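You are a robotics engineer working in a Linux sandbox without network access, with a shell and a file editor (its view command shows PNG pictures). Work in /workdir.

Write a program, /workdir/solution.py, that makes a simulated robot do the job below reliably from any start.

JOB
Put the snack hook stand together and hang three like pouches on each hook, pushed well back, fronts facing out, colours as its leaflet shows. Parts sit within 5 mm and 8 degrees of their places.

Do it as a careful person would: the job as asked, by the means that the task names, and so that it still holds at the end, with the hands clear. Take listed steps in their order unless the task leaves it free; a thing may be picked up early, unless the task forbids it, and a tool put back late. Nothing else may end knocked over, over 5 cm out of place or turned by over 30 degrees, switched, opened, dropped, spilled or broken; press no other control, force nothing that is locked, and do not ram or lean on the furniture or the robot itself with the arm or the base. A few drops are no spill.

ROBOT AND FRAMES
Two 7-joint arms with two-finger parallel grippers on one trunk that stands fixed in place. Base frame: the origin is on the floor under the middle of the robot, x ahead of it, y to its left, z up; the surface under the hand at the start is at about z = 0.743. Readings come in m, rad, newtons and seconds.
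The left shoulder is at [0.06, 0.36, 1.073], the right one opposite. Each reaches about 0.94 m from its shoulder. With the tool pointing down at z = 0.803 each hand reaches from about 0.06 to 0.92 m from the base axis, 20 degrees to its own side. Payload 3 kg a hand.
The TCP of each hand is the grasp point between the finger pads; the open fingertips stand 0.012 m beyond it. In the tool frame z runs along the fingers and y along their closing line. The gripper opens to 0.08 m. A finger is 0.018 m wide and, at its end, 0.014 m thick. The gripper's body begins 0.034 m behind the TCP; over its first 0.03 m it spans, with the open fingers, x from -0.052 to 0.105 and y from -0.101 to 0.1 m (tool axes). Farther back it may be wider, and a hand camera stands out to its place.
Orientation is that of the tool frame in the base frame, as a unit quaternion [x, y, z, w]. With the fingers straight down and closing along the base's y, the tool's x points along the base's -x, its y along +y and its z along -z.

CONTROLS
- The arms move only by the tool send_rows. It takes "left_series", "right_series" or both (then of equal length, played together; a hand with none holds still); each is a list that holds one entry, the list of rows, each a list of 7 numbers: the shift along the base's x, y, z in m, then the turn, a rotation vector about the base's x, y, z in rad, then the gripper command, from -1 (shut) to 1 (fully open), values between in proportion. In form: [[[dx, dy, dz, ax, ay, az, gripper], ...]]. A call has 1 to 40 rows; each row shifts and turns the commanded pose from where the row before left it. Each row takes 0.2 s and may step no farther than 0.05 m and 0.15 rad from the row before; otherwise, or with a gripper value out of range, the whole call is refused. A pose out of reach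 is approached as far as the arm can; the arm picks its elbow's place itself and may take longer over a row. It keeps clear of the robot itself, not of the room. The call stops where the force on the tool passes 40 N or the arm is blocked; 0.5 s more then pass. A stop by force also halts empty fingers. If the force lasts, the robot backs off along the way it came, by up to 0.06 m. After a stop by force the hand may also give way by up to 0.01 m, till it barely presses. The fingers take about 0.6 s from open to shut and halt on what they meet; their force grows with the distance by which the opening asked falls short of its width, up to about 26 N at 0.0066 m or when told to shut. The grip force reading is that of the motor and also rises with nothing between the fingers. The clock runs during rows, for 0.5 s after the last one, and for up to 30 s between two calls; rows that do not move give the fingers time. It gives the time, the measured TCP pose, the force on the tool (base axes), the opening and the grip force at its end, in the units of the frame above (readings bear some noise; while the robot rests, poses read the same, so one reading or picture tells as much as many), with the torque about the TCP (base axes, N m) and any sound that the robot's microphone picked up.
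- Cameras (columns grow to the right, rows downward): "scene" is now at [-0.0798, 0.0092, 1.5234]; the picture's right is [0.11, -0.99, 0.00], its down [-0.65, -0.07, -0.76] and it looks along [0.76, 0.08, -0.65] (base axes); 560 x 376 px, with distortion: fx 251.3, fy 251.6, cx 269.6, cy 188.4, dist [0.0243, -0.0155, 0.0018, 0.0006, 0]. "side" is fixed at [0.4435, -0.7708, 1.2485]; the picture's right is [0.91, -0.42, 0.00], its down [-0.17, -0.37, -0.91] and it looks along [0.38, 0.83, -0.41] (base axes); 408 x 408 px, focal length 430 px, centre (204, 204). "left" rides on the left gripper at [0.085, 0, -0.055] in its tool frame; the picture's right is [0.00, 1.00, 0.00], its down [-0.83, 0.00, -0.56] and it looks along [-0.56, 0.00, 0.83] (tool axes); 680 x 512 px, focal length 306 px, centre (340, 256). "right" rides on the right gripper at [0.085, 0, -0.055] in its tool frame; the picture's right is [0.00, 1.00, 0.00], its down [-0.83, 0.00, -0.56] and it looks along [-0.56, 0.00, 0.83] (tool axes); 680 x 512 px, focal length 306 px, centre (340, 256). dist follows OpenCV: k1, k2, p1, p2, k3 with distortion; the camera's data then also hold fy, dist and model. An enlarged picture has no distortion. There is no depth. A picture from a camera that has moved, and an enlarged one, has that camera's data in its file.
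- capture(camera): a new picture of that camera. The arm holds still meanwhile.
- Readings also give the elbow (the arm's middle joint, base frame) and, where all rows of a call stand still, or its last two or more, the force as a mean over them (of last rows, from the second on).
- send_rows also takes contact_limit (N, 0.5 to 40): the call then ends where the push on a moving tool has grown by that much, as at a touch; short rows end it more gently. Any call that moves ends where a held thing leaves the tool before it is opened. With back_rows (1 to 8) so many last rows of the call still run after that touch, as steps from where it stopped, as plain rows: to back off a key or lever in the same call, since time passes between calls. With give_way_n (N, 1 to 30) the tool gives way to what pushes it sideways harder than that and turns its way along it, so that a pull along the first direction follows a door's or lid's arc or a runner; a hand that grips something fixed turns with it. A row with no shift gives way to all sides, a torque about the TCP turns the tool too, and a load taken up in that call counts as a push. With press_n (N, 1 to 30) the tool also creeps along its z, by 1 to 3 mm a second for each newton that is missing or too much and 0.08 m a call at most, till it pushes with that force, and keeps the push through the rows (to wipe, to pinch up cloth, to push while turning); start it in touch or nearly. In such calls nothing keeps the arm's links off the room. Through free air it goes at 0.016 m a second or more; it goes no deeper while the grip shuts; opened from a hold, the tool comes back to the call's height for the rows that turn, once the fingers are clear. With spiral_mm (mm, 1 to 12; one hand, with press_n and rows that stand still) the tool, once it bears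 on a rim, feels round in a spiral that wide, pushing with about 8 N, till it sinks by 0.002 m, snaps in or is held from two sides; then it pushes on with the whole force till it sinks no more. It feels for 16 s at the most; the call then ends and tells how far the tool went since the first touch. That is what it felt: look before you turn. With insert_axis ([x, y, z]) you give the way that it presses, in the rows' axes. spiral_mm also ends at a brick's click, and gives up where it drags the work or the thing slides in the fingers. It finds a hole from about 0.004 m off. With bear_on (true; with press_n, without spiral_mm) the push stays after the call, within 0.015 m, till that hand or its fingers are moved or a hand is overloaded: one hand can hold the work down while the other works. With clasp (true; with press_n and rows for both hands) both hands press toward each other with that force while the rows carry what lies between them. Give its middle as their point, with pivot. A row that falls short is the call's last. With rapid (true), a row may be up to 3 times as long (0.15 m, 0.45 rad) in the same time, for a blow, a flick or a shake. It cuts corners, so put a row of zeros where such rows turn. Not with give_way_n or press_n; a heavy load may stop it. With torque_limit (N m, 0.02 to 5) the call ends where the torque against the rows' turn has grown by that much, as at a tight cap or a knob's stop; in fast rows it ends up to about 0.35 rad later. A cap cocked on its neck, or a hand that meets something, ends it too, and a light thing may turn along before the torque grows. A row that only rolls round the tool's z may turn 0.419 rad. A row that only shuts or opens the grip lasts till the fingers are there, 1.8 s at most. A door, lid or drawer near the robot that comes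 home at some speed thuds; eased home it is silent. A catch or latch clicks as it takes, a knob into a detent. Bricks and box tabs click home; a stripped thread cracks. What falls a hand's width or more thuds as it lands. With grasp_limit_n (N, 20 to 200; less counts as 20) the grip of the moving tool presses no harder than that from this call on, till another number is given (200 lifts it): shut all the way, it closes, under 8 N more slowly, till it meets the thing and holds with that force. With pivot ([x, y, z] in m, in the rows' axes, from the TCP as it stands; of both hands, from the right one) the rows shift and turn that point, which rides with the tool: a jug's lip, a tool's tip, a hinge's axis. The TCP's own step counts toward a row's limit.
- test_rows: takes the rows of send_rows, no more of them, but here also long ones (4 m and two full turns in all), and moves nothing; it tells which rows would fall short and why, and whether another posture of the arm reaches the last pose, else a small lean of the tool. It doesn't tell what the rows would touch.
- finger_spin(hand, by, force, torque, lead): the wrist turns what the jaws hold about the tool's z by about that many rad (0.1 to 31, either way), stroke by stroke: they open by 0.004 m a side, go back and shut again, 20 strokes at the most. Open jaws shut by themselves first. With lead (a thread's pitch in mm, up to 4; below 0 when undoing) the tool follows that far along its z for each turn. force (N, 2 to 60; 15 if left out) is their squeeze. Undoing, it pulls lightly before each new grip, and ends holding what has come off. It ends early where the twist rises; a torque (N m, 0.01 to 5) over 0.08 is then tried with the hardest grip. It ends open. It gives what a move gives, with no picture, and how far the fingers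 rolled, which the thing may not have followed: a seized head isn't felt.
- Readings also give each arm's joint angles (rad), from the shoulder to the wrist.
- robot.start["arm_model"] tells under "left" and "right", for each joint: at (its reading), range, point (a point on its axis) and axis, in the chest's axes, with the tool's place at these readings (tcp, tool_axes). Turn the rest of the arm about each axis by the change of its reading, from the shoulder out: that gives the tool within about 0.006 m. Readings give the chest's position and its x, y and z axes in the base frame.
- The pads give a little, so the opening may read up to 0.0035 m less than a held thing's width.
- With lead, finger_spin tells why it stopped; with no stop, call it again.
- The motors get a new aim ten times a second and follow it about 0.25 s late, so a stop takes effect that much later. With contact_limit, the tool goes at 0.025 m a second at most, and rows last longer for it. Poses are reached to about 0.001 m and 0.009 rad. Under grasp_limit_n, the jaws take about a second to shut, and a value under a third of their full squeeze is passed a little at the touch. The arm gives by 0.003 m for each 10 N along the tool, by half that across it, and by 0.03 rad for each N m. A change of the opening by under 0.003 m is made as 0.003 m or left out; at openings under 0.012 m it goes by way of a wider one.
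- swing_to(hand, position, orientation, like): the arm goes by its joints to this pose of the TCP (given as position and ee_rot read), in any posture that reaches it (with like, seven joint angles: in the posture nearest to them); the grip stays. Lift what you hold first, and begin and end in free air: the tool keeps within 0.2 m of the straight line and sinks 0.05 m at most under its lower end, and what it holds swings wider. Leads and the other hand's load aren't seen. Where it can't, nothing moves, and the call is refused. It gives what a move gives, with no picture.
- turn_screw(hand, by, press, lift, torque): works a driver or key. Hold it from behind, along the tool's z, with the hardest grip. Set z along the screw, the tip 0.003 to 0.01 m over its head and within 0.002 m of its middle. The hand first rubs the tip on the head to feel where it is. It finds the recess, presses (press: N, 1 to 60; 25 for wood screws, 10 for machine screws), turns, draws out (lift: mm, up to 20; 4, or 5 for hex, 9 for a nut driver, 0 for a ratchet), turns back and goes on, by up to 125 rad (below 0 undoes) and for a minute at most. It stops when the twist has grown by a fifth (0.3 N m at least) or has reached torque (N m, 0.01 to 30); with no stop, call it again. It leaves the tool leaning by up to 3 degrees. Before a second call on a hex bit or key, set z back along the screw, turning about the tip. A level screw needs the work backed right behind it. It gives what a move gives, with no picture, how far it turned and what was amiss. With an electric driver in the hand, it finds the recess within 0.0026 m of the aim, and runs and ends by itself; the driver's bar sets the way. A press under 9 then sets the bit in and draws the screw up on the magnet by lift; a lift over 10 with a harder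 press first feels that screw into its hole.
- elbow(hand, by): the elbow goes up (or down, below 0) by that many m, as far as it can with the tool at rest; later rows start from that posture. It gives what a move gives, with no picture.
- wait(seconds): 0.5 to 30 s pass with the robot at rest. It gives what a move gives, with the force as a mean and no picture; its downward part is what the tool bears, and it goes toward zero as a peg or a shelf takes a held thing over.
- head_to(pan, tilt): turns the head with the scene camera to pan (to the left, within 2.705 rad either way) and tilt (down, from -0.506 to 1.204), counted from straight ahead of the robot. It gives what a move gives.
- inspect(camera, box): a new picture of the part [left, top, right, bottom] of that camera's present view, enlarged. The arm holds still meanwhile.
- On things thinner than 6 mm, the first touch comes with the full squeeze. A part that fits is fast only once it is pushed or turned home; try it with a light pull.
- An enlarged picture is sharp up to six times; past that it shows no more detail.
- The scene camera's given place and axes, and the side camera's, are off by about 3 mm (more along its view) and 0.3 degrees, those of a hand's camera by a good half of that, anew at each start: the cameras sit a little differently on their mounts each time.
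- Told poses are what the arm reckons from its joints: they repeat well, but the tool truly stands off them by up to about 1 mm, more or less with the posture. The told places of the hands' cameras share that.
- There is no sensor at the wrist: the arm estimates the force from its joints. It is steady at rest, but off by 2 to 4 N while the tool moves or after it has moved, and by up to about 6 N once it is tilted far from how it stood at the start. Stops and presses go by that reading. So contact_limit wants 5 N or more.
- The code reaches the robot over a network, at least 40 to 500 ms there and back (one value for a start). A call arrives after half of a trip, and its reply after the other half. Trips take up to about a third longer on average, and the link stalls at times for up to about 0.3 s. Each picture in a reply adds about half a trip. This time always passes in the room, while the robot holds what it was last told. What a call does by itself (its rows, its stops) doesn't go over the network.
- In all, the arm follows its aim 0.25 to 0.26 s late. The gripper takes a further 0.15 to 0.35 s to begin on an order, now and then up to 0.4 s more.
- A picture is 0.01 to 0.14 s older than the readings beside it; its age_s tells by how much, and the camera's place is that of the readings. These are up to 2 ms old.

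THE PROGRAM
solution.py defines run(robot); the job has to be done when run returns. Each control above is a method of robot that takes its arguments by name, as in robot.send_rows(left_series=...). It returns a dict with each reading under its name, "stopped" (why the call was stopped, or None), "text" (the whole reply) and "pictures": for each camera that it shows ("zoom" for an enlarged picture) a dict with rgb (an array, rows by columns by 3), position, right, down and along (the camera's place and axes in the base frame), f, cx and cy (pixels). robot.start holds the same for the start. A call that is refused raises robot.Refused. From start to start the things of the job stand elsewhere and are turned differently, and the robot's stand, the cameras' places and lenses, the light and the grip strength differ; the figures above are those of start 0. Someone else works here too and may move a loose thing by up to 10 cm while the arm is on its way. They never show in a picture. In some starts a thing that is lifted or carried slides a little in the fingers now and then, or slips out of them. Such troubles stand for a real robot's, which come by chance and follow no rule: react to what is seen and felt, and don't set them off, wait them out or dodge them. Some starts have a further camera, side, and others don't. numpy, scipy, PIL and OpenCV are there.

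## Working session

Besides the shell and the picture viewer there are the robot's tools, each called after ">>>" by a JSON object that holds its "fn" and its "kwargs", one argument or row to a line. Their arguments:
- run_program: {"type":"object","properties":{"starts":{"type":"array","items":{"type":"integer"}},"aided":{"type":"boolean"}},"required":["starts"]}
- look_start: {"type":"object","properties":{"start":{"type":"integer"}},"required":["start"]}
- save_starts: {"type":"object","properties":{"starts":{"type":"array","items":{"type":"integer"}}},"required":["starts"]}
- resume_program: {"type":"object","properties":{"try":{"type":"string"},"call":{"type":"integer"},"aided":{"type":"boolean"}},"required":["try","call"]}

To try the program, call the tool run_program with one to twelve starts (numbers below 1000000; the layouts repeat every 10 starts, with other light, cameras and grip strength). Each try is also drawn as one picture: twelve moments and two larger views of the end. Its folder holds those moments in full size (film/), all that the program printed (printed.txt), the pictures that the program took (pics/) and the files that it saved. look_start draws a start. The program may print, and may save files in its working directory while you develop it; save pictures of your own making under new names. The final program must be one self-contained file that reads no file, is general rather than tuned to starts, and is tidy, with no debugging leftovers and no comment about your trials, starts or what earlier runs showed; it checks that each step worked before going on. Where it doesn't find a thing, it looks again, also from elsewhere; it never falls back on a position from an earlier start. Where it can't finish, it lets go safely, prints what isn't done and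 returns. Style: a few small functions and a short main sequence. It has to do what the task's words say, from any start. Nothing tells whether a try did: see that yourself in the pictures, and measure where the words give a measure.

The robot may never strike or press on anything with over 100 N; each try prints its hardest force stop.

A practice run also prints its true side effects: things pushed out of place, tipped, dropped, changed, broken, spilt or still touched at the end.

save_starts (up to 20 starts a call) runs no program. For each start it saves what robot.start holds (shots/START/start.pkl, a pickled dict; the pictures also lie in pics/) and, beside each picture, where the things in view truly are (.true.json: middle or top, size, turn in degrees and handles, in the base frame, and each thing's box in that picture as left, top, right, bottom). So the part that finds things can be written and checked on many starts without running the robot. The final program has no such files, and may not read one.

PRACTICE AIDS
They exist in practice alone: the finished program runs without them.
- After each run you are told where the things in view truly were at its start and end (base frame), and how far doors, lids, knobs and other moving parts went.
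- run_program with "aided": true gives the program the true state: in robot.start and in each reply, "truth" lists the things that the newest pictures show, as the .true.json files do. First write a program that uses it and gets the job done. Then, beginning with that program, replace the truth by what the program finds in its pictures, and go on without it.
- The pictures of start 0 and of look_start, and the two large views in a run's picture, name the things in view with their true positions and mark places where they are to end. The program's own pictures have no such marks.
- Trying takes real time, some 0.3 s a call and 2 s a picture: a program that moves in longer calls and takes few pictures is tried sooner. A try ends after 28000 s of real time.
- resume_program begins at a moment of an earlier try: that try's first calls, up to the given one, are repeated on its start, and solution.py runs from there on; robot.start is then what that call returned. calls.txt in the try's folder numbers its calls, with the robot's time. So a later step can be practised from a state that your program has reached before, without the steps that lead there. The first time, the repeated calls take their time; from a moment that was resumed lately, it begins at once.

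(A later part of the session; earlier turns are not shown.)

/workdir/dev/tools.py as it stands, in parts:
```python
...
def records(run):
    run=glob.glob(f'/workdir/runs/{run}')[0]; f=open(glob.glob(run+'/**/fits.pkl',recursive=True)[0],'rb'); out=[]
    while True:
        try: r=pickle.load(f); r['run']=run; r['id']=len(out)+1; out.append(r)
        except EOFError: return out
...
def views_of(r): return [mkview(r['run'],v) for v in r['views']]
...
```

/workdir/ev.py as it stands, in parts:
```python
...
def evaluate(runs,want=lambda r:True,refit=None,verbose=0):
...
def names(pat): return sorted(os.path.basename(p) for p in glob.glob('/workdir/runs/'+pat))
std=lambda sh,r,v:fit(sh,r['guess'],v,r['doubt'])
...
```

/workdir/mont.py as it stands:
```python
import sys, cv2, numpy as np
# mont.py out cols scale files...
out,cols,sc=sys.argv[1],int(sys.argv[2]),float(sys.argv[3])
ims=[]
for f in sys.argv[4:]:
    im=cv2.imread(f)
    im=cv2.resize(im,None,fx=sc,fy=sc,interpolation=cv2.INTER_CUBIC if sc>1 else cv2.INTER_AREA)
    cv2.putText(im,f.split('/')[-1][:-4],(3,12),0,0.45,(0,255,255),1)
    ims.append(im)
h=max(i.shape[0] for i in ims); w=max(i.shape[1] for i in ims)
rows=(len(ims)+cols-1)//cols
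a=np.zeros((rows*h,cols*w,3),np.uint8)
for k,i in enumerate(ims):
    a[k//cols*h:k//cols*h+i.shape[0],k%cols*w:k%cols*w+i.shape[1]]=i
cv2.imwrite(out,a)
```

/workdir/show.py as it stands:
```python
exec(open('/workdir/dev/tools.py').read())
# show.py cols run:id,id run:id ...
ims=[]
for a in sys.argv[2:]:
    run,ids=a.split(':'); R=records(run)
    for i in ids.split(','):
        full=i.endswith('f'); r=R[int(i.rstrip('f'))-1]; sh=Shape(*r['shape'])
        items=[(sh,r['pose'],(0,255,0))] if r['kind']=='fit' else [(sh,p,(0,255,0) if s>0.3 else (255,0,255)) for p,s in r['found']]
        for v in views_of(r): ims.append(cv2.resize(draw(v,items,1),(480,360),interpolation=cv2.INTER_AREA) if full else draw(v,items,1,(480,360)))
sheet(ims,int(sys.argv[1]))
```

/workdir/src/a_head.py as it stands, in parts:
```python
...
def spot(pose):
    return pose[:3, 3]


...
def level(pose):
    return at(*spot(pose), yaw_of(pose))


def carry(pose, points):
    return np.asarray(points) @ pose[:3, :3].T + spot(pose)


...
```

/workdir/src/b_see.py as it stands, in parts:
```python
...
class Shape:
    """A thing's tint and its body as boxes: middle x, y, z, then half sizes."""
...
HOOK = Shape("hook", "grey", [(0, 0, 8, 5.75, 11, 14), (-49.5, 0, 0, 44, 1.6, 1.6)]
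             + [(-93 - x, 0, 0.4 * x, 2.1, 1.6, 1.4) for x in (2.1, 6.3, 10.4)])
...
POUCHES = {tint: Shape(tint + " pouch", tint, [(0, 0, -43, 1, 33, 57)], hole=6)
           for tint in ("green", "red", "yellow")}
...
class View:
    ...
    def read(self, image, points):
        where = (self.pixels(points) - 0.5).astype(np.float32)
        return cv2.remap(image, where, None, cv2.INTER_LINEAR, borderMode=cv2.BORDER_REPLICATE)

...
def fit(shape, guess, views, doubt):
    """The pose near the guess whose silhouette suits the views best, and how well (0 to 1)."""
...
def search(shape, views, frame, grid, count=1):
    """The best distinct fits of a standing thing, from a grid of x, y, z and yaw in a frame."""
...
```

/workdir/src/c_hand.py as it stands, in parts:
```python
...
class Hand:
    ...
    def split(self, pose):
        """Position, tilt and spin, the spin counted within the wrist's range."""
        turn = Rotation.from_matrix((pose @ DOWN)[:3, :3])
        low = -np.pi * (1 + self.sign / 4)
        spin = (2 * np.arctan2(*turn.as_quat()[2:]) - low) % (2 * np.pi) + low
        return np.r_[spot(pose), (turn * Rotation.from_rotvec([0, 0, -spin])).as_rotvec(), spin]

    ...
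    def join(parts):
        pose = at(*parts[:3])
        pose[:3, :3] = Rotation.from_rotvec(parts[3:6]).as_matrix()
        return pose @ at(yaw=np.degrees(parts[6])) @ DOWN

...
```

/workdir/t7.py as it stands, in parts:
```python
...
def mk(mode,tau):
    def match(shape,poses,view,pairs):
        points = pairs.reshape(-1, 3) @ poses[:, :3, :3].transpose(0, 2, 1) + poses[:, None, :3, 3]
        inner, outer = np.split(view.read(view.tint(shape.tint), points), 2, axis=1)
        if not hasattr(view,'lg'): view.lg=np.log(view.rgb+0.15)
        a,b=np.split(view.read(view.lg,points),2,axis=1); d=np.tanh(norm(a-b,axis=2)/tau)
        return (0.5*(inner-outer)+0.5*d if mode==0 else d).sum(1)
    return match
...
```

```bash
cd /workdir; for r in 015_start21 015_start22; do echo == $r; grep -E '!!|CHEAT|^Trouble|^Counter|^Not|^Done|^SEARCH' runs/$r/printed.txt | sed 's/ at \[[^]]*\] d \[[^]]*\]//; s/  */ /g' | cut -c1-210; done
```

```text
== 015_start21
SEARCH 3 base 2.1s 1 [(0.82, 1), (0.36, 49), (0.3, 65), (0.26, 111)]
Counter({('green', 'red', 'yellow'): 2})
FIT 11 base 0.40 err[ 0.3 -9.4 2. 0.1 0. 0. ] tilt 0 !!OFF CHEAT
FIT 12 base 0.48 err[-2. -6.2 0. 0.7 0. 0. ] tilt 0 !!OFF CHEAT
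SEARCH 13 holder 1.7s 0 [(0.53, -1), (0.45, -1), (0.38, -1), (0.36, -1)]
FIT 16 upright 0.93 err[-2.5 -1.2 2. -0.8 0. 0. ] tilt 0 !!OFF
SEARCH 20 bar 2.0s 1 [(0.9, 2), (0.62, 78), (0.58, 29), (0.45, 31), (0.41, 80)]
SEARCH 22 holder 1.5s 0 [(0.6, -1), (0.37, -1), (0.36, -1)]
FIT 23 upright 0.00 err[ -1.4 -61.5 2. -1.1 0. 0. ] tilt 0 !!OFF
FIT 24 upright 0.84 err[-2.5 0.1 2. -1.1 0. 0. ] tilt 0 !!OFF
FIT 25 upright 0.93 err[-2.6 -1.6 2. -0.6 0. 0. ] tilt 0 !!OFF
FIT 28 upright 0.60 err[-1.8 -0.7 3.5 1.4 0. 0. ] tilt 0 !!OFF
SEARCH 33 hook rest 1.9s 0 [(0.48, -1), (0.36, -1), (0.27, -1), (0.19, -1)]
SEARCH 39 hook rest 2.0s 0 [(0.53, -1), (0.37, -1), (0.27, -1)]
FIT 42 hook 0.43 err[-1.6 -2.1 -1.9 0.5 1.7 1. ] tilt 2 !!OFF
SEARCH 47 hook rest 2.0s 0 [(0.58, -1), (0.43, -1), (0.26, -1), (0.26, -1), (0.19, -1)]
SEARCH 53 green pouch 2.7s 3 [(0.72, 2), (0.67, 2), (0.55, 3), (0.39, 39)]
FIT 56 hook 0.37 err[-0.5 -2.8 1.7 1. 0.1 -0. ] tilt 2 !!OFF
FIT 58 hook 0.31 err[-1.1 -3.1 1.4 1.1 -0.3 -0. ] tilt 2 !!OFF
FIT 59 green pouch 0.63 err[-0. -0.4 0.9 1.6 1.4 2.6] tilt 2 !!OFF
SEARCH 60 red pouch 2.9s 3 [(0.79, 2), (0.62, 2), (0.56, 2), (0.29, 38)]
FIT 62 red pouch 0.29 err[ 0.1 1.7 1. -0.1 -0.3 -3. ] tilt 0 !!OFF
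SEARCH 67 yellow pouch 2.9s 3 [(0.56, 3), (0.51, 3), (0.47, 2), (0.31, 28), (0.23, 27)]
FIT 68 yellow pouch 0.40 err[-0.2 -3.2 2. -0.4 0. 0. ] tilt 0 !!OFF
Trouble with pouch 1 on hook 3: it slipped out of the fingers
 #350 465s R let_go/release/grip n3 p[ 729.6 -213.5 1008.8] F[-0.2 0.6 -0.8] w10.0 !!{'heard': 'thud'}
SEARCH 71 base 2.1s 1 [(0.66, 2), (0.31, 34), (0.28, 85), (0.28, 74), (0.25, 114)]
SEARCH 73 yellow pouch 2.9s 2 [(0.54, 2), (0.47, 1), (0.36, 163), (0.3, 29), (0.25, 159)]
!!SEARCH CHEAT
FIT 75 yellow pouch 0.31 err[ 0.1 3.2 1.1 0.5 -0. -2. ] tilt 0 !!OFF
FIT 79 yellow pouch 0.66 err[2.6 0.8 0.7 0.9 4.5 1.1] tilt 3 !!OFF
SEARCH 80 green pouch 2.8s 2 [(0.76, 1), (0.64, 2), (0.38, 40), (0.24, 36), (0.23, 30)]
!!SEARCH CHEAT
FIT 85 hook 0.20 err[ 0.5 0.7 1. -0.6 1.2 0. ] tilt 5 CHEAT
SEARCH 87 red pouch 2.7s 2 [(0.72, 1), (0.68, 1), (0.41, 33), (0.31, 53)]
!!SEARCH CHEAT
FIT 92 hook 0.21 err[ 0.2 -0.3 0.7 -0.3 1.7 0. ] tilt 6 CHEAT
SEARCH 94 yellow pouch 3.1s 1 [(0.63, 1), (0.36, 208), (0.25, 184), (0.15, 214)]
!!SEARCH CHEAT
FIT 99 hook 0.24 err[1.8 0.4 0.5 0.4 0.9 0.1] tilt 7 CHEAT
SEARCH 101 green pouch 2.3s 1 [(0.72, 2), (0.31, 33), (0.29, 53), (0.18, 168), (0.13, 36)]
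!!SEARCH CHEAT
FIT 106 hook 0.14 err[ 2.9 -1.3 0.6 0.3 1. 0.1] tilt 7 !!OFF CHEAT
SEARCH 108 red pouch 2.7s 1 [(0.76, 1), (0.34, 54), (0.2, 176), (0.18, 164), (0.14, 37)]
!!SEARCH CHEAT
FIT 111 hook 0.24 err[ 1.7 -0.9 -0.2 0.4 0.6 0.1] tilt 7 CHEAT
FIT 113 hook 0.11 err[ 0.1 0.4 1.4 -0.9 1.3 -0. ] tilt 7 CHEAT
FIT 114 red pouch 0.40 err[ 4.8 3.4 0.3 -12.5 1.1 0.7] tilt 2 !!OFF CHEAT
SEARCH 115 yellow pouch 2.8s 0 [(0.35, -1), (0.25, -1), (0.16, -1), (0.15, -1), (0.11, -1)]
FIT 116 yellow pouch 0.09 err[ 19.1 30.3 54.1 -98. 0. 0. ] tilt 95 !!OFF
Trouble with pouch 3 on hook 3: the yellow pouch is not where it should be
SEARCH 119 base 2.3s 1 [(0.51, 1), (0.24, 48), (0.22, 399), (0.1, 229)]
SEARCH 121 yellow pouch 3.1s 0 [(0.37, -1), (0.26, -1), (0.15, -1), (0.13, -1), (0.11, -1), (0.09, -1)]
FIT 122 yellow pouch 0.16 err[ 21.5 29.9 54.1 -92.6 0. 0. ] tilt 95 !!OFF
Trouble with pouch 3 on hook 3: the yellow pouch is not where it should be
SEARCH 125 base 2.4s 1 [(0.5, 1), (0.23, 48), (0.23, 41), (0.09, 225)]
Not done: pouch 3 on hook 3, the last look
== 015_start22
SEARCH 3 base 2.1s 1 [(0.55, 12), (0.35, 60), (0.32, 70), (0.3, 94)]
Counter({('green', 'red', 'yellow'): 2})
SEARCH 8 holder 1.7s 0 [(0.61, -1), (0.58, -1), (0.48, -1), (0.18, -1)]
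FIT 9 upright 0.92 err[ 1. 3.2 -0.5 -0.1 0. 0. ] tilt 0 !!OFF
SEARCH 15 bar 1.8s 1 [(0.75, 3), (0.53, 77), (0.52, 33), (0.49, 32), (0.35, 83)]
SEARCH 17 holder 1.8s 0 [(0.62, -1), (0.55, -1), (0.49, -1), (0.2, -1)]
FIT 18 upright 0.00 err[ 0.3 -57.5 -0.5 -0.1 0. 0. ] tilt 0 !!OFF
FIT 19 upright 0.96 err[ 1.6 3.3 -0.5 -0.1 0. 0. ] tilt 0 !!OFF
FIT 22 base 0.73 err[ 1.7 1.1 -4. -0. 0. 0. ] tilt 0 !!OFF CHEAT
FIT 23 upright 0.66 err[ 1.9 0.2 2.9 -0.1 -0.5 0.1] tilt 0 !!OFF
SEARCH 28 hook rest 1.9s 0 [(0.6, -1), (0.4, -1), (0.3, -1), (0.18, -1)]
SEARCH 34 hook rest 1.9s 0 [(0.64, -1), (0.3, -1), (0.29, -1), (0.23, -1)]
SEARCH 40 hook rest 2.0s 0 [(0.7, -1), (0.43, -1), (0.3, -1), (0.25, -1)]
SEARCH 48 green pouch 2.7s 3 [(0.69, 1), (0.68, 2), (0.67, 48), (0.5, 1), (0.24, 33)]
!!SEARCH CHEAT
FIT 51 hook 0.39 err[-0.5 -4.4 1.5 2.7 0.8 -0. ] tilt 2 !!OFF CHEAT
FIT 52 green pouch 0.42 err[0.6 3.2 2.5 0.2 0.1 0.4] tilt 0 !!OFF CHEAT
FIT 54 green pouch 0.68 err[ 3.8 -0.7 1. 1.7 2.6 0.7] tilt 0 !!OFF
SEARCH 55 red pouch 2.7s 3 [(0.76, 2), (0.68, 2), (0.59, 2), (0.42, 39), (0.25, 23)]
FIT 57 red pouch 0.34 err[ 1.2 2.8 1.8 -0.1 -0.1 -0.4] tilt 1 !!OFF
FIT 58 hook 0.49 err[ 3.9 -1.4 -0.6 0.5 -0.6 -0. ] tilt 3 !!OFF CHEAT
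FIT 60 hook 0.43 err[ 3.5 -0.4 0.1 0.4 -0. 0. ] tilt 4 !!OFF
SEARCH 62 yellow pouch 2.8s 3 [(0.59, 2), (0.57, 3), (0.51, 2), (0.35, 33)]
FIT 64 yellow pouch 0.33 err[ 0.4 3.8 3.1 -0.2 -0.3 -1.8] tilt 0 !!OFF CHEAT
FIT 67 hook 0.39 err[ 3.1 -0.3 0.8 -0.1 0.4 -0. ] tilt 6 !!OFF
SEARCH 69 green pouch 2.5s 2 [(0.79, 2), (0.66, 47), (0.5, 1), (0.22, 32)]
!!SEARCH CHEAT
FIT 71 green pouch 0.35 err[ 0.8 2.8 1.8 0.1 0. -0.5] tilt 0 !!OFF
FIT 73 green pouch 0.36 err[ 0.8 2.6 1.5 -0.3 0.1 1.1] tilt 1 !!OFF
FIT 74 hook 0.26 err[ 3.2 -0.2 0.5 0.3 -0.1 0. ] tilt 6 !!OFF
SEARCH 76 red pouch 2.7s 2 [(0.72, 2), (0.66, 3), (0.26, 23), (0.24, 61)]
FIT 78 red pouch 0.31 err[ 1.1 1.9 1.4 0.7 -0.2 -2.7] tilt 0 !!OFF
FIT 81 hook 0.26 err[ 3.4 -0.1 1.3 -0.4 1.3 -0. ] tilt 7 !!OFF CHEAT
SEARCH 83 yellow pouch 2.9s 2 [(0.65, 2), (0.57, 2), (0.26, 24), (0.19, 57)]
FIT 88 hook 0.25 err[ 3.3 -0.4 0.5 0.3 0.3 0. ] tilt 6 !!OFF CHEAT
SEARCH 90 green pouch 2.4s 1 [(0.73, 7), (0.64, 49), (0.31, 32), (0.13, 34), (0.1, 30)]
!!SEARCH CHEAT
FIT 93 hook 0.39 err[ 3.5 -0.7 0.3 0.4 0.4 0. ] tilt 7 !!OFF
FIT 94 green pouch 0.38 err[ 0.2 3.3 2.6 0.1 -0.1 0.5] tilt 0 !!OFF CHEAT
FIT 95 hook 0.23 err[ 3.8 -0.6 0.7 -0.3 0.5 -0. ] tilt 7 !!OFF CHEAT
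SEARCH 97 red pouch 2.6s 1 [(0.78, 2), (0.25, 56), (0.15, 121), (0.14, 121), (0.13, 39)]
FIT 99 red pouch 0.30 err[ 1.7 2.1 2.1 0.1 -0.2 -0.6] tilt 1 !!OFF
FIT 101 red pouch 0.40 err[ 0.5 2.8 2.6 -0.2 0.1 -0.3] tilt 1 !!OFF
FIT 102 hook 0.14 err[ 3.2 -0.7 1.3 -0.3 0.9 -0. ] tilt 7 !!OFF CHEAT
SEARCH 104 yellow pouch 2.9s 1 [(0.53, 3), (0.19, 45), (0.1, 125), (0.08, 31)]
FIT 105 yellow pouch 0.32 err[-3.5 -2.6 -0.5 -1.2 0. 0. ] tilt 5 !!OFF CHEAT
FIT 106 yellow pouch 0.35 err[ 0.9 2.8 2.7 -0. 0. -0. ] tilt 0 !!OFF
FIT 107 hook 0.26 err[ 2.2 -0.8 0.4 -0.3 0.9 -0. ] tilt 7 CHEAT
FIT 109 hook 0.15 err[-1.4 -5.5 2.5 2.4 1.3 0. ] tilt 7 !!OFF CHEAT
 #558 727s L travel/travel/move n1 p[ 641.3 16.1 1161.3] F[0.2 1.7 0.2] w25.1 !!REACH !!{'left hand out of reach, approached as far as the arm can': 'row 1 (row 1: the arm is stretched; short by 0.006 m and 0.0
Done.
```

```bash
cd /workdir && grep -n -B16 -A4 "Trouble with pouch 1" runs/015_start21/printed.txt | cut -c1-170; P=runs/015_start21/pics; ls $P/3[3-6]*.png $P/01*.png runs/015_start22/pics/5[5-9]*.png
```

```text
335-  #334 442s R travel/travel/move n2 p[ 703.3   30.8 1029.6] F[ 0.7  1.4 -2.4] w19.5   
336-  #335 445s R travel/travel/move n11 p[ 649.2 -304.6 1105. ] F[-1.5  2.7 -1.3] w19.5   
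337-SEARCH 67 yellow pouch 2.9s 3 [(0.56, 3), (0.51, 3), (0.47, 2), (0.31, 28), (0.23, 27)]
338-  #337 450s R travel/travel/move n9 p[ 714.4 -210.  1030.4] F[-0.6  1.2 -1. ] w19.5   
339-  #338 452s R travel/travel/move n3 p[ 713.6 -208.8  918.5] F[-1.1  3.1 -0.4] w19.5   
340-FIT 68 yellow pouch 0.40 at [ 759.2 -217.1  849.   -11.4    0.     0. ] d [ 1.  -0.9  0.  -0.1  0.   0. ] err[-0.2 -3.2  2.  -0.4  0.   0. ] tilt 0 !!OFF
341-  #340 453s R descend/trim/move n4 p[ 758.5 -220.   892.4] F[-0.6 -1.   0.6] w19.5   
342-  #341 454s R descend/trim/move n1 p[ 758.4 -219.8  893.7] F[-1.4  0.5 -0.6] w19.5   
343-  #342 455s R descend/trim/move n1 p[ 759.3 -219.4  893.6] F[-0.5  1.2  0.9] w19.5   
344-  #343 456s R descend/trim/move n4 p[ 758.4 -219.1  867.9] F[ 0.3 -0.1 -0.1] w19.5   
345-  #344 457s R descend/trim/move n1 p[ 758.7 -219.1  868.1] F[ 0.6 -1.3 -0.2] w19.5   
346-  #345 458s R descend/trim/move n1 p[ 758.9 -220.   868.3] F[-0.9 -0.1 -1. ] w19.5   
347-  #346 459s R pick_pouch/take/grip n3 p[ 758.9 -220.1  868.3] F[-0.9  0.1 -0.9] w1.7   
348-  #347 461s R pick_pouch/rise/move n5 p[ 758.7 -219.9  909.5] F[ 0.   2.1 -1.9] w1.7   
349-  #348 462s R pick_pouch/travel/move n3 p[ 758.5 -220.6 1003.4] F[-0.2  0.8 -1.3] w1.7   
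350-  #349 463s R pick_pouch/travel/move n1 p[ 729.3 -213.7 1008.9] F[ 0.   1.2 -0.4] w0.0   
351:Trouble with pouch 1 on hook 3: it slipped out of the fingers
352-  #350 465s R let_go/release/grip n3 p[ 729.6 -213.5 1008.8] F[-0.2  0.6 -0.8] w10.0   !!{'heard': 'thud'}
353-  #351 466s R release/rise/move n5 p[ 729.3 -213.1 1049.7] F[ 0.   2.7 -2.2] w10.0   
354-  #352 469s L travel/travel/move n10 p[ 574.1  329.6 1104.5] F[ 0.3  0.5 -0.7] w25.3   
355-  #353 471s R travel/travel/move n11 p[ 574.3 -229.9 1103.1] F[ 1.1  2.  -0.2] w10.0   
runs/015_start21/pics/010_right.png
runs/015_start21/pics/014_left.png
runs/015_start21/pics/335_zoom.png
runs/015_start21/pics/340_right.png
runs/015_start21/pics/344_right.png
runs/015_start21/pics/357_zoom.png
runs/015_start21/pics/358_zoom.png
runs/015_start21/pics/366_zoom.png
runs/015_start21/pics/367_zoom.png
runs/015_start22/pics/550_zoom.png
runs/015_start22/pics/557_zoom.png
runs/015_start22/pics/558_zoom.png
runs/015_start22/pics/565_zoom.png
runs/015_start22/pics/570_right.png
runs/015_start22/pics/574_right.png
runs/015_start22/pics/587_zoom.png
runs/015_start22/pics/588_zoom.png
runs/015_start22/pics/595_zoom.png
runs/015_start22/pics/596_zoom.png
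```

```bash
cd /workdir && P=runs/015_start21/pics; ls $P/3[7-9]*.png $P/40*.png| tr '\n' ' '; sed -n '379,386p' runs/015_start21/calls.txt;  ls runs/015_start22/pics/6*.png
```

```text
runs/015_start21/pics/372_zoom.png runs/015_start21/pics/377_right.png runs/015_start21/pics/380_right.png runs/015_start21/pics/397_left.png runs/015_start21/pics/399_right.png runs/015_start21/pics/400_left.png runs/015_start21/pics/401_right.png runs/015_start21/pics/406_right.png runs/015_start21/pics/409_right.png 379 505.1 s inspect
380 505.1 s inspect
381 506.7 s send_rows
382 507.5 s send_rows
383 508.2 s send_rows
384 509.8 s send_rows
385 511.3 s send_rows
386 512.3 s send_rows
runs/015_start22/pics/603_zoom.png
runs/015_start22/pics/609_zoom.png
```

```bash
cd /workdir && P=runs/015_start21/pics; python mont.py v/a.png 2 1 $P/010_right.png $P/401_right.png $P/406_right.png runs/015_start22/pics/609_zoom.png
```

```text
(no output)
```

View /workdir/v/a.png

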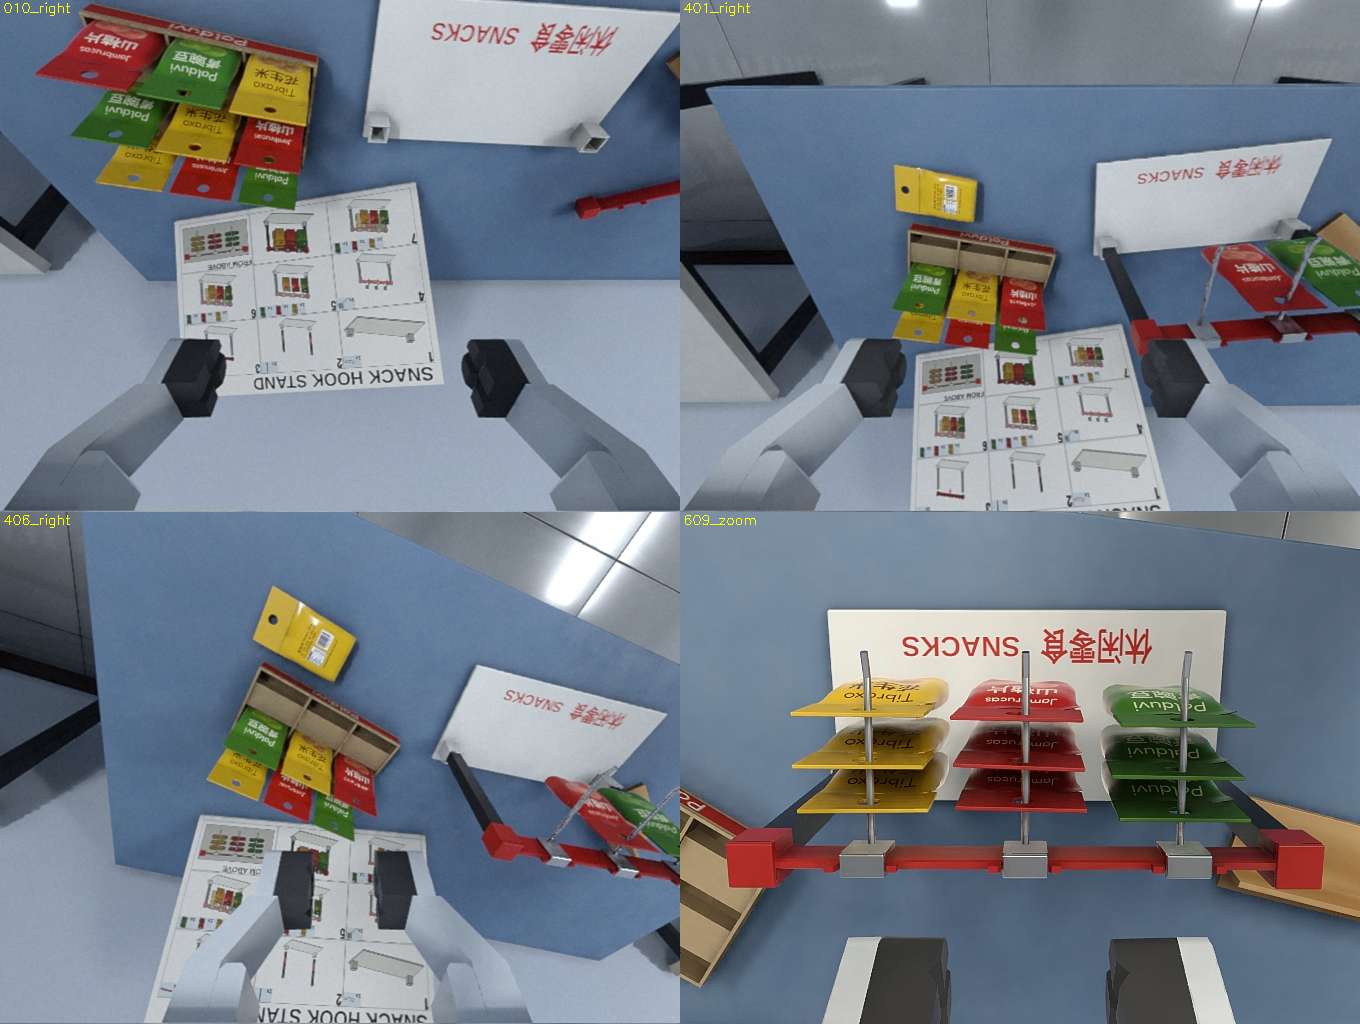

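```bash
cd /workdir && grep -E "^FIT (1|2|4|50|51|52|53) " runs/015_start22/printed.txt | cut -c1-220; python show.py 3 015_start22:48,50,51,53,109
```

```text
FIT 1 pads 0.76 at [ 574.1  330.  1101.2 -180.     0.1 -179.9] d [-0.2  0.   0.1  0.   0.   0. ] 
FIT 2 pads 0.79 at [ 575.2 -228.5 1100.6 -179.9   -0.  -179.9] d [-1.2  2.7  0.7 -0.   0.  -0. ] 
FIT 4 base 0.92 at [720.5  15.9 731.5   0.7   0.    0. ] d [  6.    3.3 -11.5   0.6   0.    0. ] err[ 1.5 -0.2 -0.5 -0.3  0.   0. ] tilt 0
FIT 50 green pouch 0.33 at [562.   90.8 921.4   5.2  -0.1   0.1] d [-0.5  3.2  1.3  0.   0.  -0.2] err[ 1.1  1.7  1.4  0.2 -0.1  0.1] tilt 0
FIT 51 hook 0.39 at [710.1 100.4 923.7   5.   -2.    0. ] d [1.  0.7 1.2 0.1 2.  0. ] err[-0.5 -4.4  1.5  2.7  0.8 -0. ] tilt 2 !!OFF CHEAT
FIT 52 green pouch 0.42 at [626.  91. 918.   5.   0.   0.] d [-1.1 -2.5 -2.1 -0.2 -0.1 -0.1] err[0.6 3.2 2.5 0.2 0.1 0.4] tilt 0 !!OFF CHEAT
FIT 53 hook 0.41 at [712.6 100.4 923.9   4.9  -2.7   0. ] d [ 2.5 -0.2  0.1 -0.1 -0.7  0. ] err[ 2.5  0.  -1.1 -0.1 -0.7  0. ] tilt 2
```

View /workdir/v/a.png

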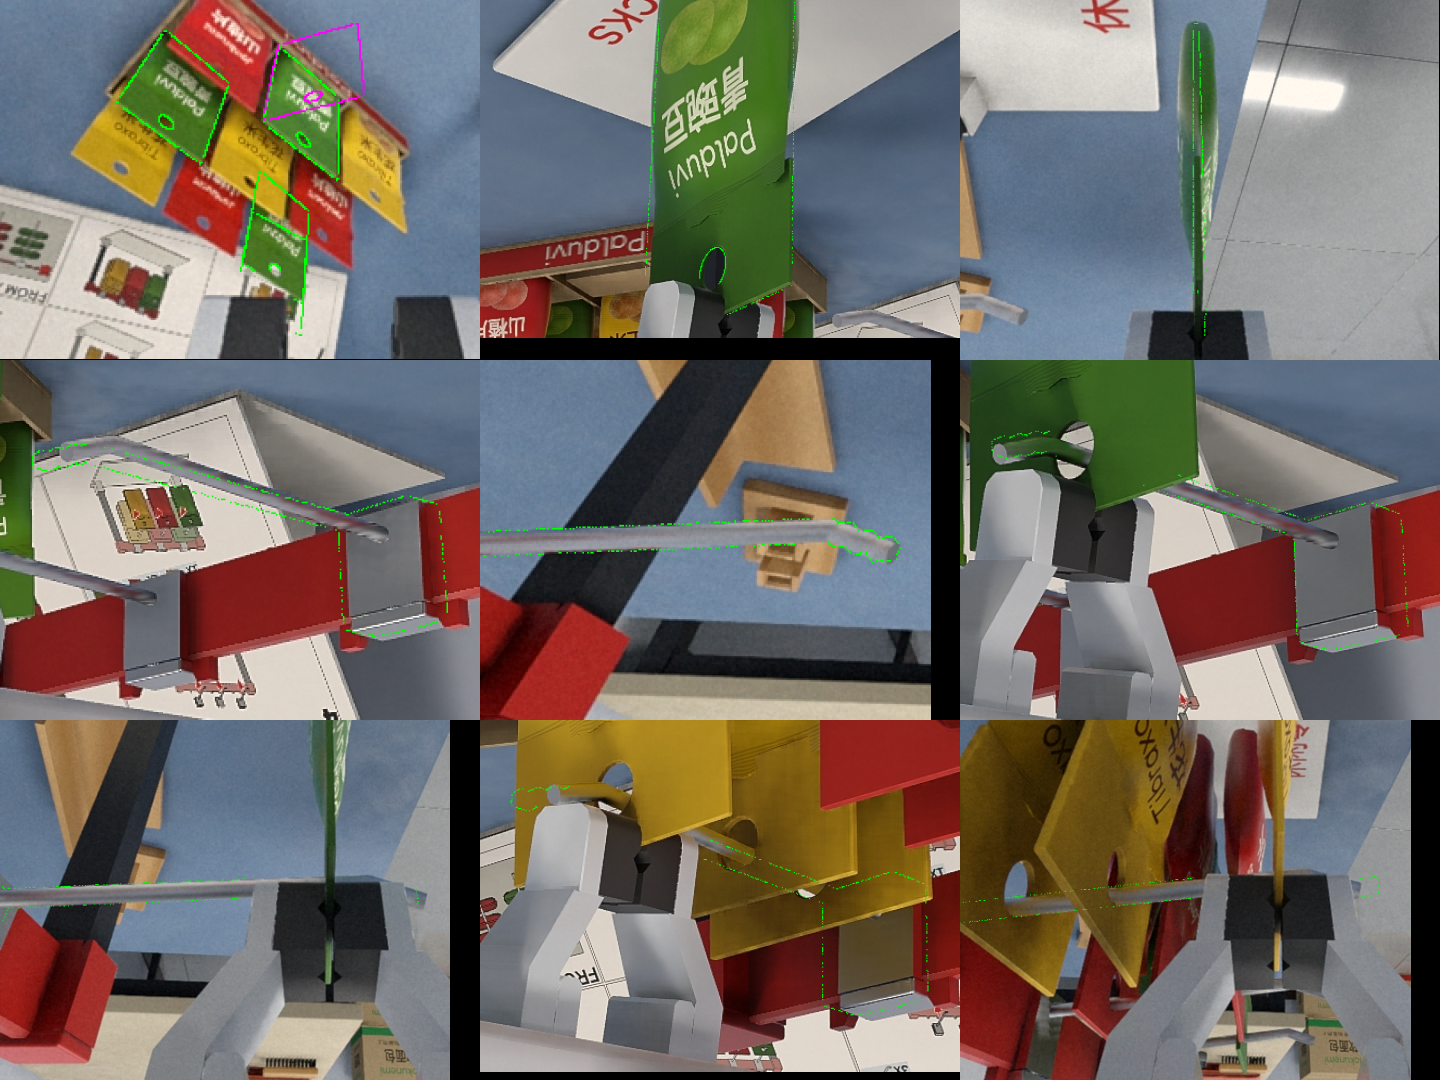

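```bash
cd /workdir && cat > t10.py <<'E'
exec(open('/workdir/ev.py').read().split("if __name__")[0])
_m=match
K=[0.25]
def match(shape, poses, view, pairs):
    if shape.tint: return _m(shape,poses,view,pairs)
    points = pairs.reshape(-1, 3) @ poses[:, :3, :3].transpose(0, 2, 1) + poses[:, None, :3, 3]
    inner, outer = np.split(view.read(np.sqrt(view.rgb), points), 2, axis=1)
    return np.minimum(abs(inner-outer).sum(2)/K[0],1).sum(1)
def tip(L): return Shape("hook tip", None, [(-93+L/2, 0, 0, L/2, 1.6, 1.6)]+list(HOOK.boxes[2:]))
cases=[]
for run in names('01[45]*'):
    R=records(run)
    for i,r in enumerate(R):
        if r['kind']=='fit' and r['shape'][0]=='hook' and 'hang_pouch' in r['who'] and r['doubt'][4]==3:
            p=R[i-1]; cases.append((run,r,p,views_of(r)))
print(len(cases))
def test(name,f,verbose=0):
    E=[];ims=[]
    for run,r,p,v in cases:
        t,tilt=min(r['truths'],key=lambda t:norm(spot(t[0])-spot(r['guess'])))
        tp,_=min(p['truths'],key=lambda t:norm(spot(t[0])-spot(p['guess'])))
        pose,score=f(r,v); Rm=level(t)[:3,:3].T
        e=Rm@(carry(pose,(-100,0,3))-carry(t,(-100,0,3))); ep=Rm@(spot(p['pose'])-spot(tp))
        E.append(np.r_[e,e-ep,score])
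        if verbose: print(run,r['id'],E[-1])
    E=np.array(E); g=lambda x:' '.join('%5.1f'%v for v in x)
    print('%-22s mean %s | sd %s | max %s | sc %.2f %.2f'%(name,g(E.mean(0)[:6]),g(E.std(0)[:6]),g(abs(E-E.mean(0)).max(0)[:6]),E[:,6].min(),E[:,6].mean()))
if __name__=='__main__':
    test('old',lambda r,v:(r['pose'],r['score']))
    H=Shape('hook',None,HOOK.boxes)
    for k in (0.2,0.4):
        K[0]=k
        test('contrast %.1f'%k,lambda r,v:fit(H,r['guess'],v,r['doubt']))
        for L in (20,35):
            test('tip%d'%L,lambda r,v:fit(tip(L),r['guess'],v,(3,0,0,0,2,1.5)))
E
python t10.py
```

```text
35
old                    mean   1.2  -0.7   0.6   0.2  -1.2  -0.4 | sd   1.0   1.1   0.5   1.2   2.2   1.0 | max   2.7   3.7   1.4   3.1   4.9   2.1 | sc 0.24 0.41
contrast 0.2           mean   1.1  -0.6   0.7   0.1  -1.1  -0.3 | sd   1.4   1.0   0.6   1.7   2.1   1.0 | max   2.9   2.0   1.6   3.1   3.9   2.1 | sc 0.76 0.84
tip20                  mean   1.6  -0.7   0.7   0.6  -1.2  -0.3 | sd   1.2   0.9   0.5   1.5   2.0   0.9 | max   2.2   2.0   1.4   3.1   3.8   2.0 | sc 0.77 0.91
tip35                  mean   1.3  -0.6   0.8   0.3  -1.1  -0.2 | sd   1.0   0.8   0.6   1.3   1.9   1.0 | max   2.5   1.9   1.7   2.5   3.6   2.0 | sc 0.80 0.92
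contrast 0.4           mean   1.3  -0.5   0.6   0.3  -1.1  -0.4 | sd   1.4   1.0   0.5   1.7   2.1   1.0 | max   2.8   2.0   1.5   3.1   4.0   2.2 | sc 0.63 0.73
tip20                  mean   1.6  -0.8   0.7   0.6  -1.4  -0.3 | sd   2.2   1.5   0.9   2.4   2.2   1.4 | max   8.6   5.1   3.6   8.4   6.3   4.0 | sc 0.59 0.79
tip35                  mean   1.4  -0.5   0.8   0.4  -1.0  -0.2 | sd   1.1   0.9   0.6   1.3   2.0   1.0 | max   2.4   1.9   1.9   2.7   3.8   2.2 | sc 0.58 0.80
```

```bash
cd /workdir && cat > t11.py <<'E'
exec(open('t10.py').read().split("if __name__=='__main__':")[0])
K[0]=0.3
for run,r,p,v in cases:
    t,tilt=min(r['truths'],key=lambda t:norm(spot(t[0])-spot(r['guess'])))
    tp,pt=min(p['truths'],key=lambda t:norm(spot(t[0])-spot(p['guess'])))
    pose,score=fit(tip(35),r['guess'],v,(3,0,0,0,2,1.5)); Rm=level(t)[:3,:3].T
    pv=views_of(p); p1,s1=fit(Shape(*p['shape']),p['guess'],pv[:1],(0,3,3,4,0,0))
    g=lambda x:' '.join('%5.1f'%v for v in x)
    print(run[4:],'%3d'%r['id'],'tip',g(Rm@(carry(pose,(-100,0,3))-carry(t,(-100,0,3)))),'| pouch1',g(Rm@(spot(p1)-spot(tp))),'roll %4.1f'%six(p1)[5],pt,'%.2f'%s1,'| kin',g(Rm@(spot(p['guess'])-spot(tp))))
E
python t11.py
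```

```text
35
start0  37 tip   1.0  -0.6   0.3 | pouch1   0.6  -1.3   1.1 roll -0.5 0 0.52 | kin   0.6  -1.0  -0.7
start0  41 tip   1.0  -1.0   0.6 | pouch1   1.1  -0.5   0.4 roll -2.1 1 0.61 | kin   1.1  -0.3  -0.9
start0  45 tip  -0.2  -1.7   0.7 | pouch1   0.9  -0.1   1.2 roll -2.0 0 0.50 | kin   0.9  -1.0  -0.0
start0  49 tip   0.6  -0.9   0.8 | pouch1   0.9   0.1   0.1 roll -1.9 1 0.60 | kin   0.9  -1.7  -1.0
start0  53 tip   0.6  -1.1   0.7 | pouch1   1.7  -0.4   0.9 roll -2.5 0 0.65 | kin   1.7   0.8   0.6
start0  57 tip  -0.0  -1.2   1.0 | pouch1   1.7   0.4   1.5 roll -2.0 0 0.57 | kin   1.7   1.1   0.7
start0  61 tip   0.8  -1.0   0.8 | pouch1   2.0  -2.0  -0.1 roll -1.1 0 0.66 | kin   2.0  -2.2   1.0
start0  65 tip   1.4  -1.1   0.4 | pouch1   2.0  -1.5   0.6 roll -2.3 0 0.60 | kin   2.0   0.4   0.9
start0  69 tip   0.8  -1.0   0.9 | pouch1   1.3  -0.3   1.2 roll -1.8 0 0.62 | kin   1.3  -0.4   0.8
start8  45 tip   1.1   0.6   0.8 | pouch1   0.7  -1.8  -0.1 roll -1.4 0 0.56 | kin   0.7   0.5  -1.4
start8  49 tip  -0.2   1.2   0.8 | pouch1   1.4   0.6   0.2 roll -2.5 0 0.61 | kin   1.3   0.8  -1.1
start8  53 tip  -0.0   0.4   1.4 | pouch1   1.2  -0.9   0.8 roll -1.4 1 0.59 | kin   1.2   0.1   0.2
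start8  57 tip  -0.1   0.8   1.1 | pouch1   1.0  -0.4  -0.4 roll -2.3 0 0.62 | kin   1.0   1.5  -0.7
start8  61 tip   0.7   0.4   1.4 | pouch1   0.7  -1.0   0.9 roll -2.4 0 0.56 | kin   0.7   0.5   0.2
start8  65 tip   2.6  -0.1   2.4 | pouch1   0.8  -0.3   1.0 roll -1.7 0 0.63 | kin   0.8   0.1  -0.0
start8  69 tip   0.9   1.3   1.0 | pouch1   1.1   0.1   0.0 roll -2.1 0 0.61 | kin   1.1   0.6  -1.1
start8  73 tip   0.2   0.6   0.9 | pouch1   1.0  -0.6   0.5 roll -3.0 0 0.55 | kin   1.0   1.5  -0.9
start8  77 tip  -0.0   1.2   1.1 | pouch1   1.2  -0.3   1.1 roll -1.7 0 0.61 | kin   1.2   0.6  -0.1
start21  56 tip   0.6  -0.1   0.7 | pouch1   0.4   0.0   1.2 roll -0.6 0 0.45 | kin   0.4  -1.9   3.0
start21  63 tip   1.4  -0.1   0.9 | pouch1   0.1   1.8   1.1 roll -2.9 0 0.54 | kin   0.1   0.0   1.7
start21  76 tip   1.2  -1.0  -0.7 | pouch1   0.9   0.9   0.6 roll -0.9 0 0.46 | kin   0.9  -0.9  -1.1
start21  83 tip   1.8  -0.2   0.5 | pouch1   0.3   1.6   0.9 roll -1.6 0 0.59 | kin   0.3  -0.5  -0.0
start21  90 tip   2.3  -1.9  -0.2 | pouch1   0.8   0.1   0.4 roll -1.9 0 0.47 | kin   0.8  -0.7  -1.4
start21  97 tip   2.2  -1.0   0.4 | pouch1   1.1   0.8   1.3 roll -1.5 0 0.54 | kin   1.2  -1.8  -0.1
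start21 104 tip   1.0  -0.9   0.3 | pouch1   0.9   1.2   0.2 roll -1.1 0 0.56 | kin   0.9  -1.5  -0.9
start21 111 tip   0.3  -1.2   0.6 | pouch1   0.7  -0.0   0.9 roll -1.9 0 0.52 | kin   0.7  -1.0   3.0
start22  51 tip   2.9  -0.8  -0.2 | pouch1   1.6   1.5   1.3 roll -0.1 0 0.53 | kin   1.6  -1.5   0.1
start22  58 tip   3.7  -1.4  -0.2 | pouch1   1.5   2.5   1.6 roll -0.9 1 0.58 | kin   1.5  -1.5  -0.8
start22  65 tip   1.6  -0.3   1.1 | pouch1   1.3   2.7   2.7 roll -1.8 0 0.48 | kin   1.2  -2.3   0.5
start22  72 tip   3.0  -1.3  -0.0 | pouch1   1.3   2.0   1.5 roll -0.3 0 0.59 | kin   1.3  -0.6   0.6
start22  79 tip   3.8  -1.3   1.4 | pouch1   1.1   1.9   1.4 roll -1.9 0 0.49 | kin   1.1  -0.3  -0.7
start22  86 tip   3.1  -1.0   1.2 | pouch1   1.0   0.9   0.7 roll -0.0 0 0.52 | kin   1.0  -1.8  -0.8
start22  93 tip   1.3  -1.1   1.4 | pouch1   0.9   0.5   1.5 roll -0.4 0 0.62 | kin   0.9  -2.4   1.4
start22 100 tip   1.4  -1.1   1.5 | pouch1   1.9   1.4   2.0 roll -0.1 1 0.55 | kin   1.9  -1.0   0.5
start22 107 tip   3.2  -1.4   1.1 | pouch1   1.8   2.1   1.9 roll -0.6 0 0.54 | kin   1.8   0.9   0.2
```

```bash
cd /workdir && cat > t12.py <<'E'
exec(open('/workdir/ev.py').read().split("if __name__")[0])
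cases=[]
for run in names('01[45]*'):
    for r in records(run):
        if r['kind']=='search' and 'pouch' in r['shape'][0]: cases.append((run,r,views_of(r)))
def test(name,mk):
    tr=[];fa=[];miss=0
    for run,r,v in cases[::int(sys.argv[1])]:
        T=[t for t,tilt in r['truths'] if abs(spot(inv(r['frame'])@t)[2]-104)<5]
        F=search(mk(r['shape'][1]),v,r['frame'],r['grid'],3)
        d=[min([norm(spot(p)-spot(t)) for t in T] or [99]) for p,s in F]
        tr+=[s for (p,s),x in zip(F,d) if x<8]; fa+=[s for (p,s),x in zip(F,d) if x>=8]; miss+=len(T)-sum(x<8 for x in d)
    print(name,'true',np.sort(tr)[:8],'false',np.sort(fa)[-8:],'miss',miss)
test('full',lambda t:POUCHES[t])
test('head60',lambda t:Shape('p',t,[(0,0,-16,1,33,30)],hole=6))
test('head40',lambda t:Shape('p',t,[(0,0,-6,1,33,20)],hole=6))
E
time python t12.py 1
```

```text
full true [0.45 0.47 0.47 0.48 0.48 0.48 0.5  0.5 ] false [0.42 0.46 0.59 0.6  0.61 0.64 0.66 0.67] miss 0
head60 true [0.42 0.43 0.44 0.5  0.52 0.52 0.54 0.57] false [0.42 0.42 0.42 0.44 0.47 0.48 0.5  0.53] miss 2
head40 true [0.33 0.43 0.44 0.45 0.5  0.51 0.51 0.52] false [0.39 0.4  0.4  0.41 0.45 0.54 0.61 0.69] miss 1
real	5m31.926s
user	4m49.898s
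sys	0m50.025s
```

```bash
cd /workdir && cat > t13.py <<'E'
exec(open('/workdir/ev.py').read().split("if __name__")[0])
runs=names('01[45]*')
want=lambda r:'pouch' in r['shape'][0] and tuple(r['doubt'])==(3,3,0,0,0,3) and r['score']>0.2
for name,b in (('sheet',[(0,0,-43,1,33,57)]),('pillow',[(0,0,-43,1,33,57),(0,0,-62,7,24,32)]),('pillow2',[(0,0,-4,1,33,18),(0,0,-60,2,31,40),(0,0,-62,8,22,30)]),('head',[(0,0,-4,1,33,18)])):
    print(name); evaluate(runs,want,lambda sh,r,v:fit(Shape(sh.name,sh.tint,b,6),r['guess'],v,r['doubt']))
E
python t13.py; python show.py 3 015_start22:49,56,63 015_start21:68,61,54
```

```text
sheet
hang_pouch/pouch           n 18 mean   1.1  -0.2   0.0   0.2   0.0   0.0 | sd   0.6   1.1   0.0   0.8 | max   2.1   2.5   0.0   2.1 | sc 0.30 0.36
pick_pouch/pouch           n 18 mean   0.5  -1.0   0.2   0.4   0.0   0.0 | sd   1.2   0.9   0.9   0.8 | max   3.5   3.2   2.0   1.9 | sc 0.28 0.35
pillow
hang_pouch/pouch           n 18 mean   1.2   0.2   0.0  -0.0   0.0   0.0 | sd   0.7   1.0   0.0   0.7 | max   2.7   2.0   0.0   1.7 | sc 0.29 0.37
pick_pouch/pouch           n 18 mean   0.6  -1.1   0.2   0.2   0.0   0.0 | sd   1.2   1.4   0.9   1.0 | max   3.4   3.7   2.0   2.5 | sc 0.25 0.36
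pillow2
hang_pouch/pouch           n 18 mean   1.7   0.4   0.0   0.2   0.0   0.0 | sd   0.6   1.0   0.0   0.8 | max   2.6   2.2   0.0   2.1 | sc 0.30 0.37
pick_pouch/pouch           n 18 mean   1.1  -0.7   0.2   0.3   0.0   0.0 | sd   1.4   1.2   0.9   0.9 | max   3.4   3.3   2.0   2.3 | sc 0.28 0.36
head
hang_pouch/pouch           n 18 mean   1.2  -0.3   0.0  -0.6   0.0   0.0 | sd   0.4   0.6   0.0   0.5 | max   1.9   1.2   0.0   1.8 | sc 0.45 0.52
pick_pouch/pouch           n 18 mean   0.7  -1.5   0.2  -0.3   0.0   0.0 | sd   1.3   1.0   0.9   0.5 | max   3.8   3.9   2.0   1.4 | sc 0.45 0.51
```

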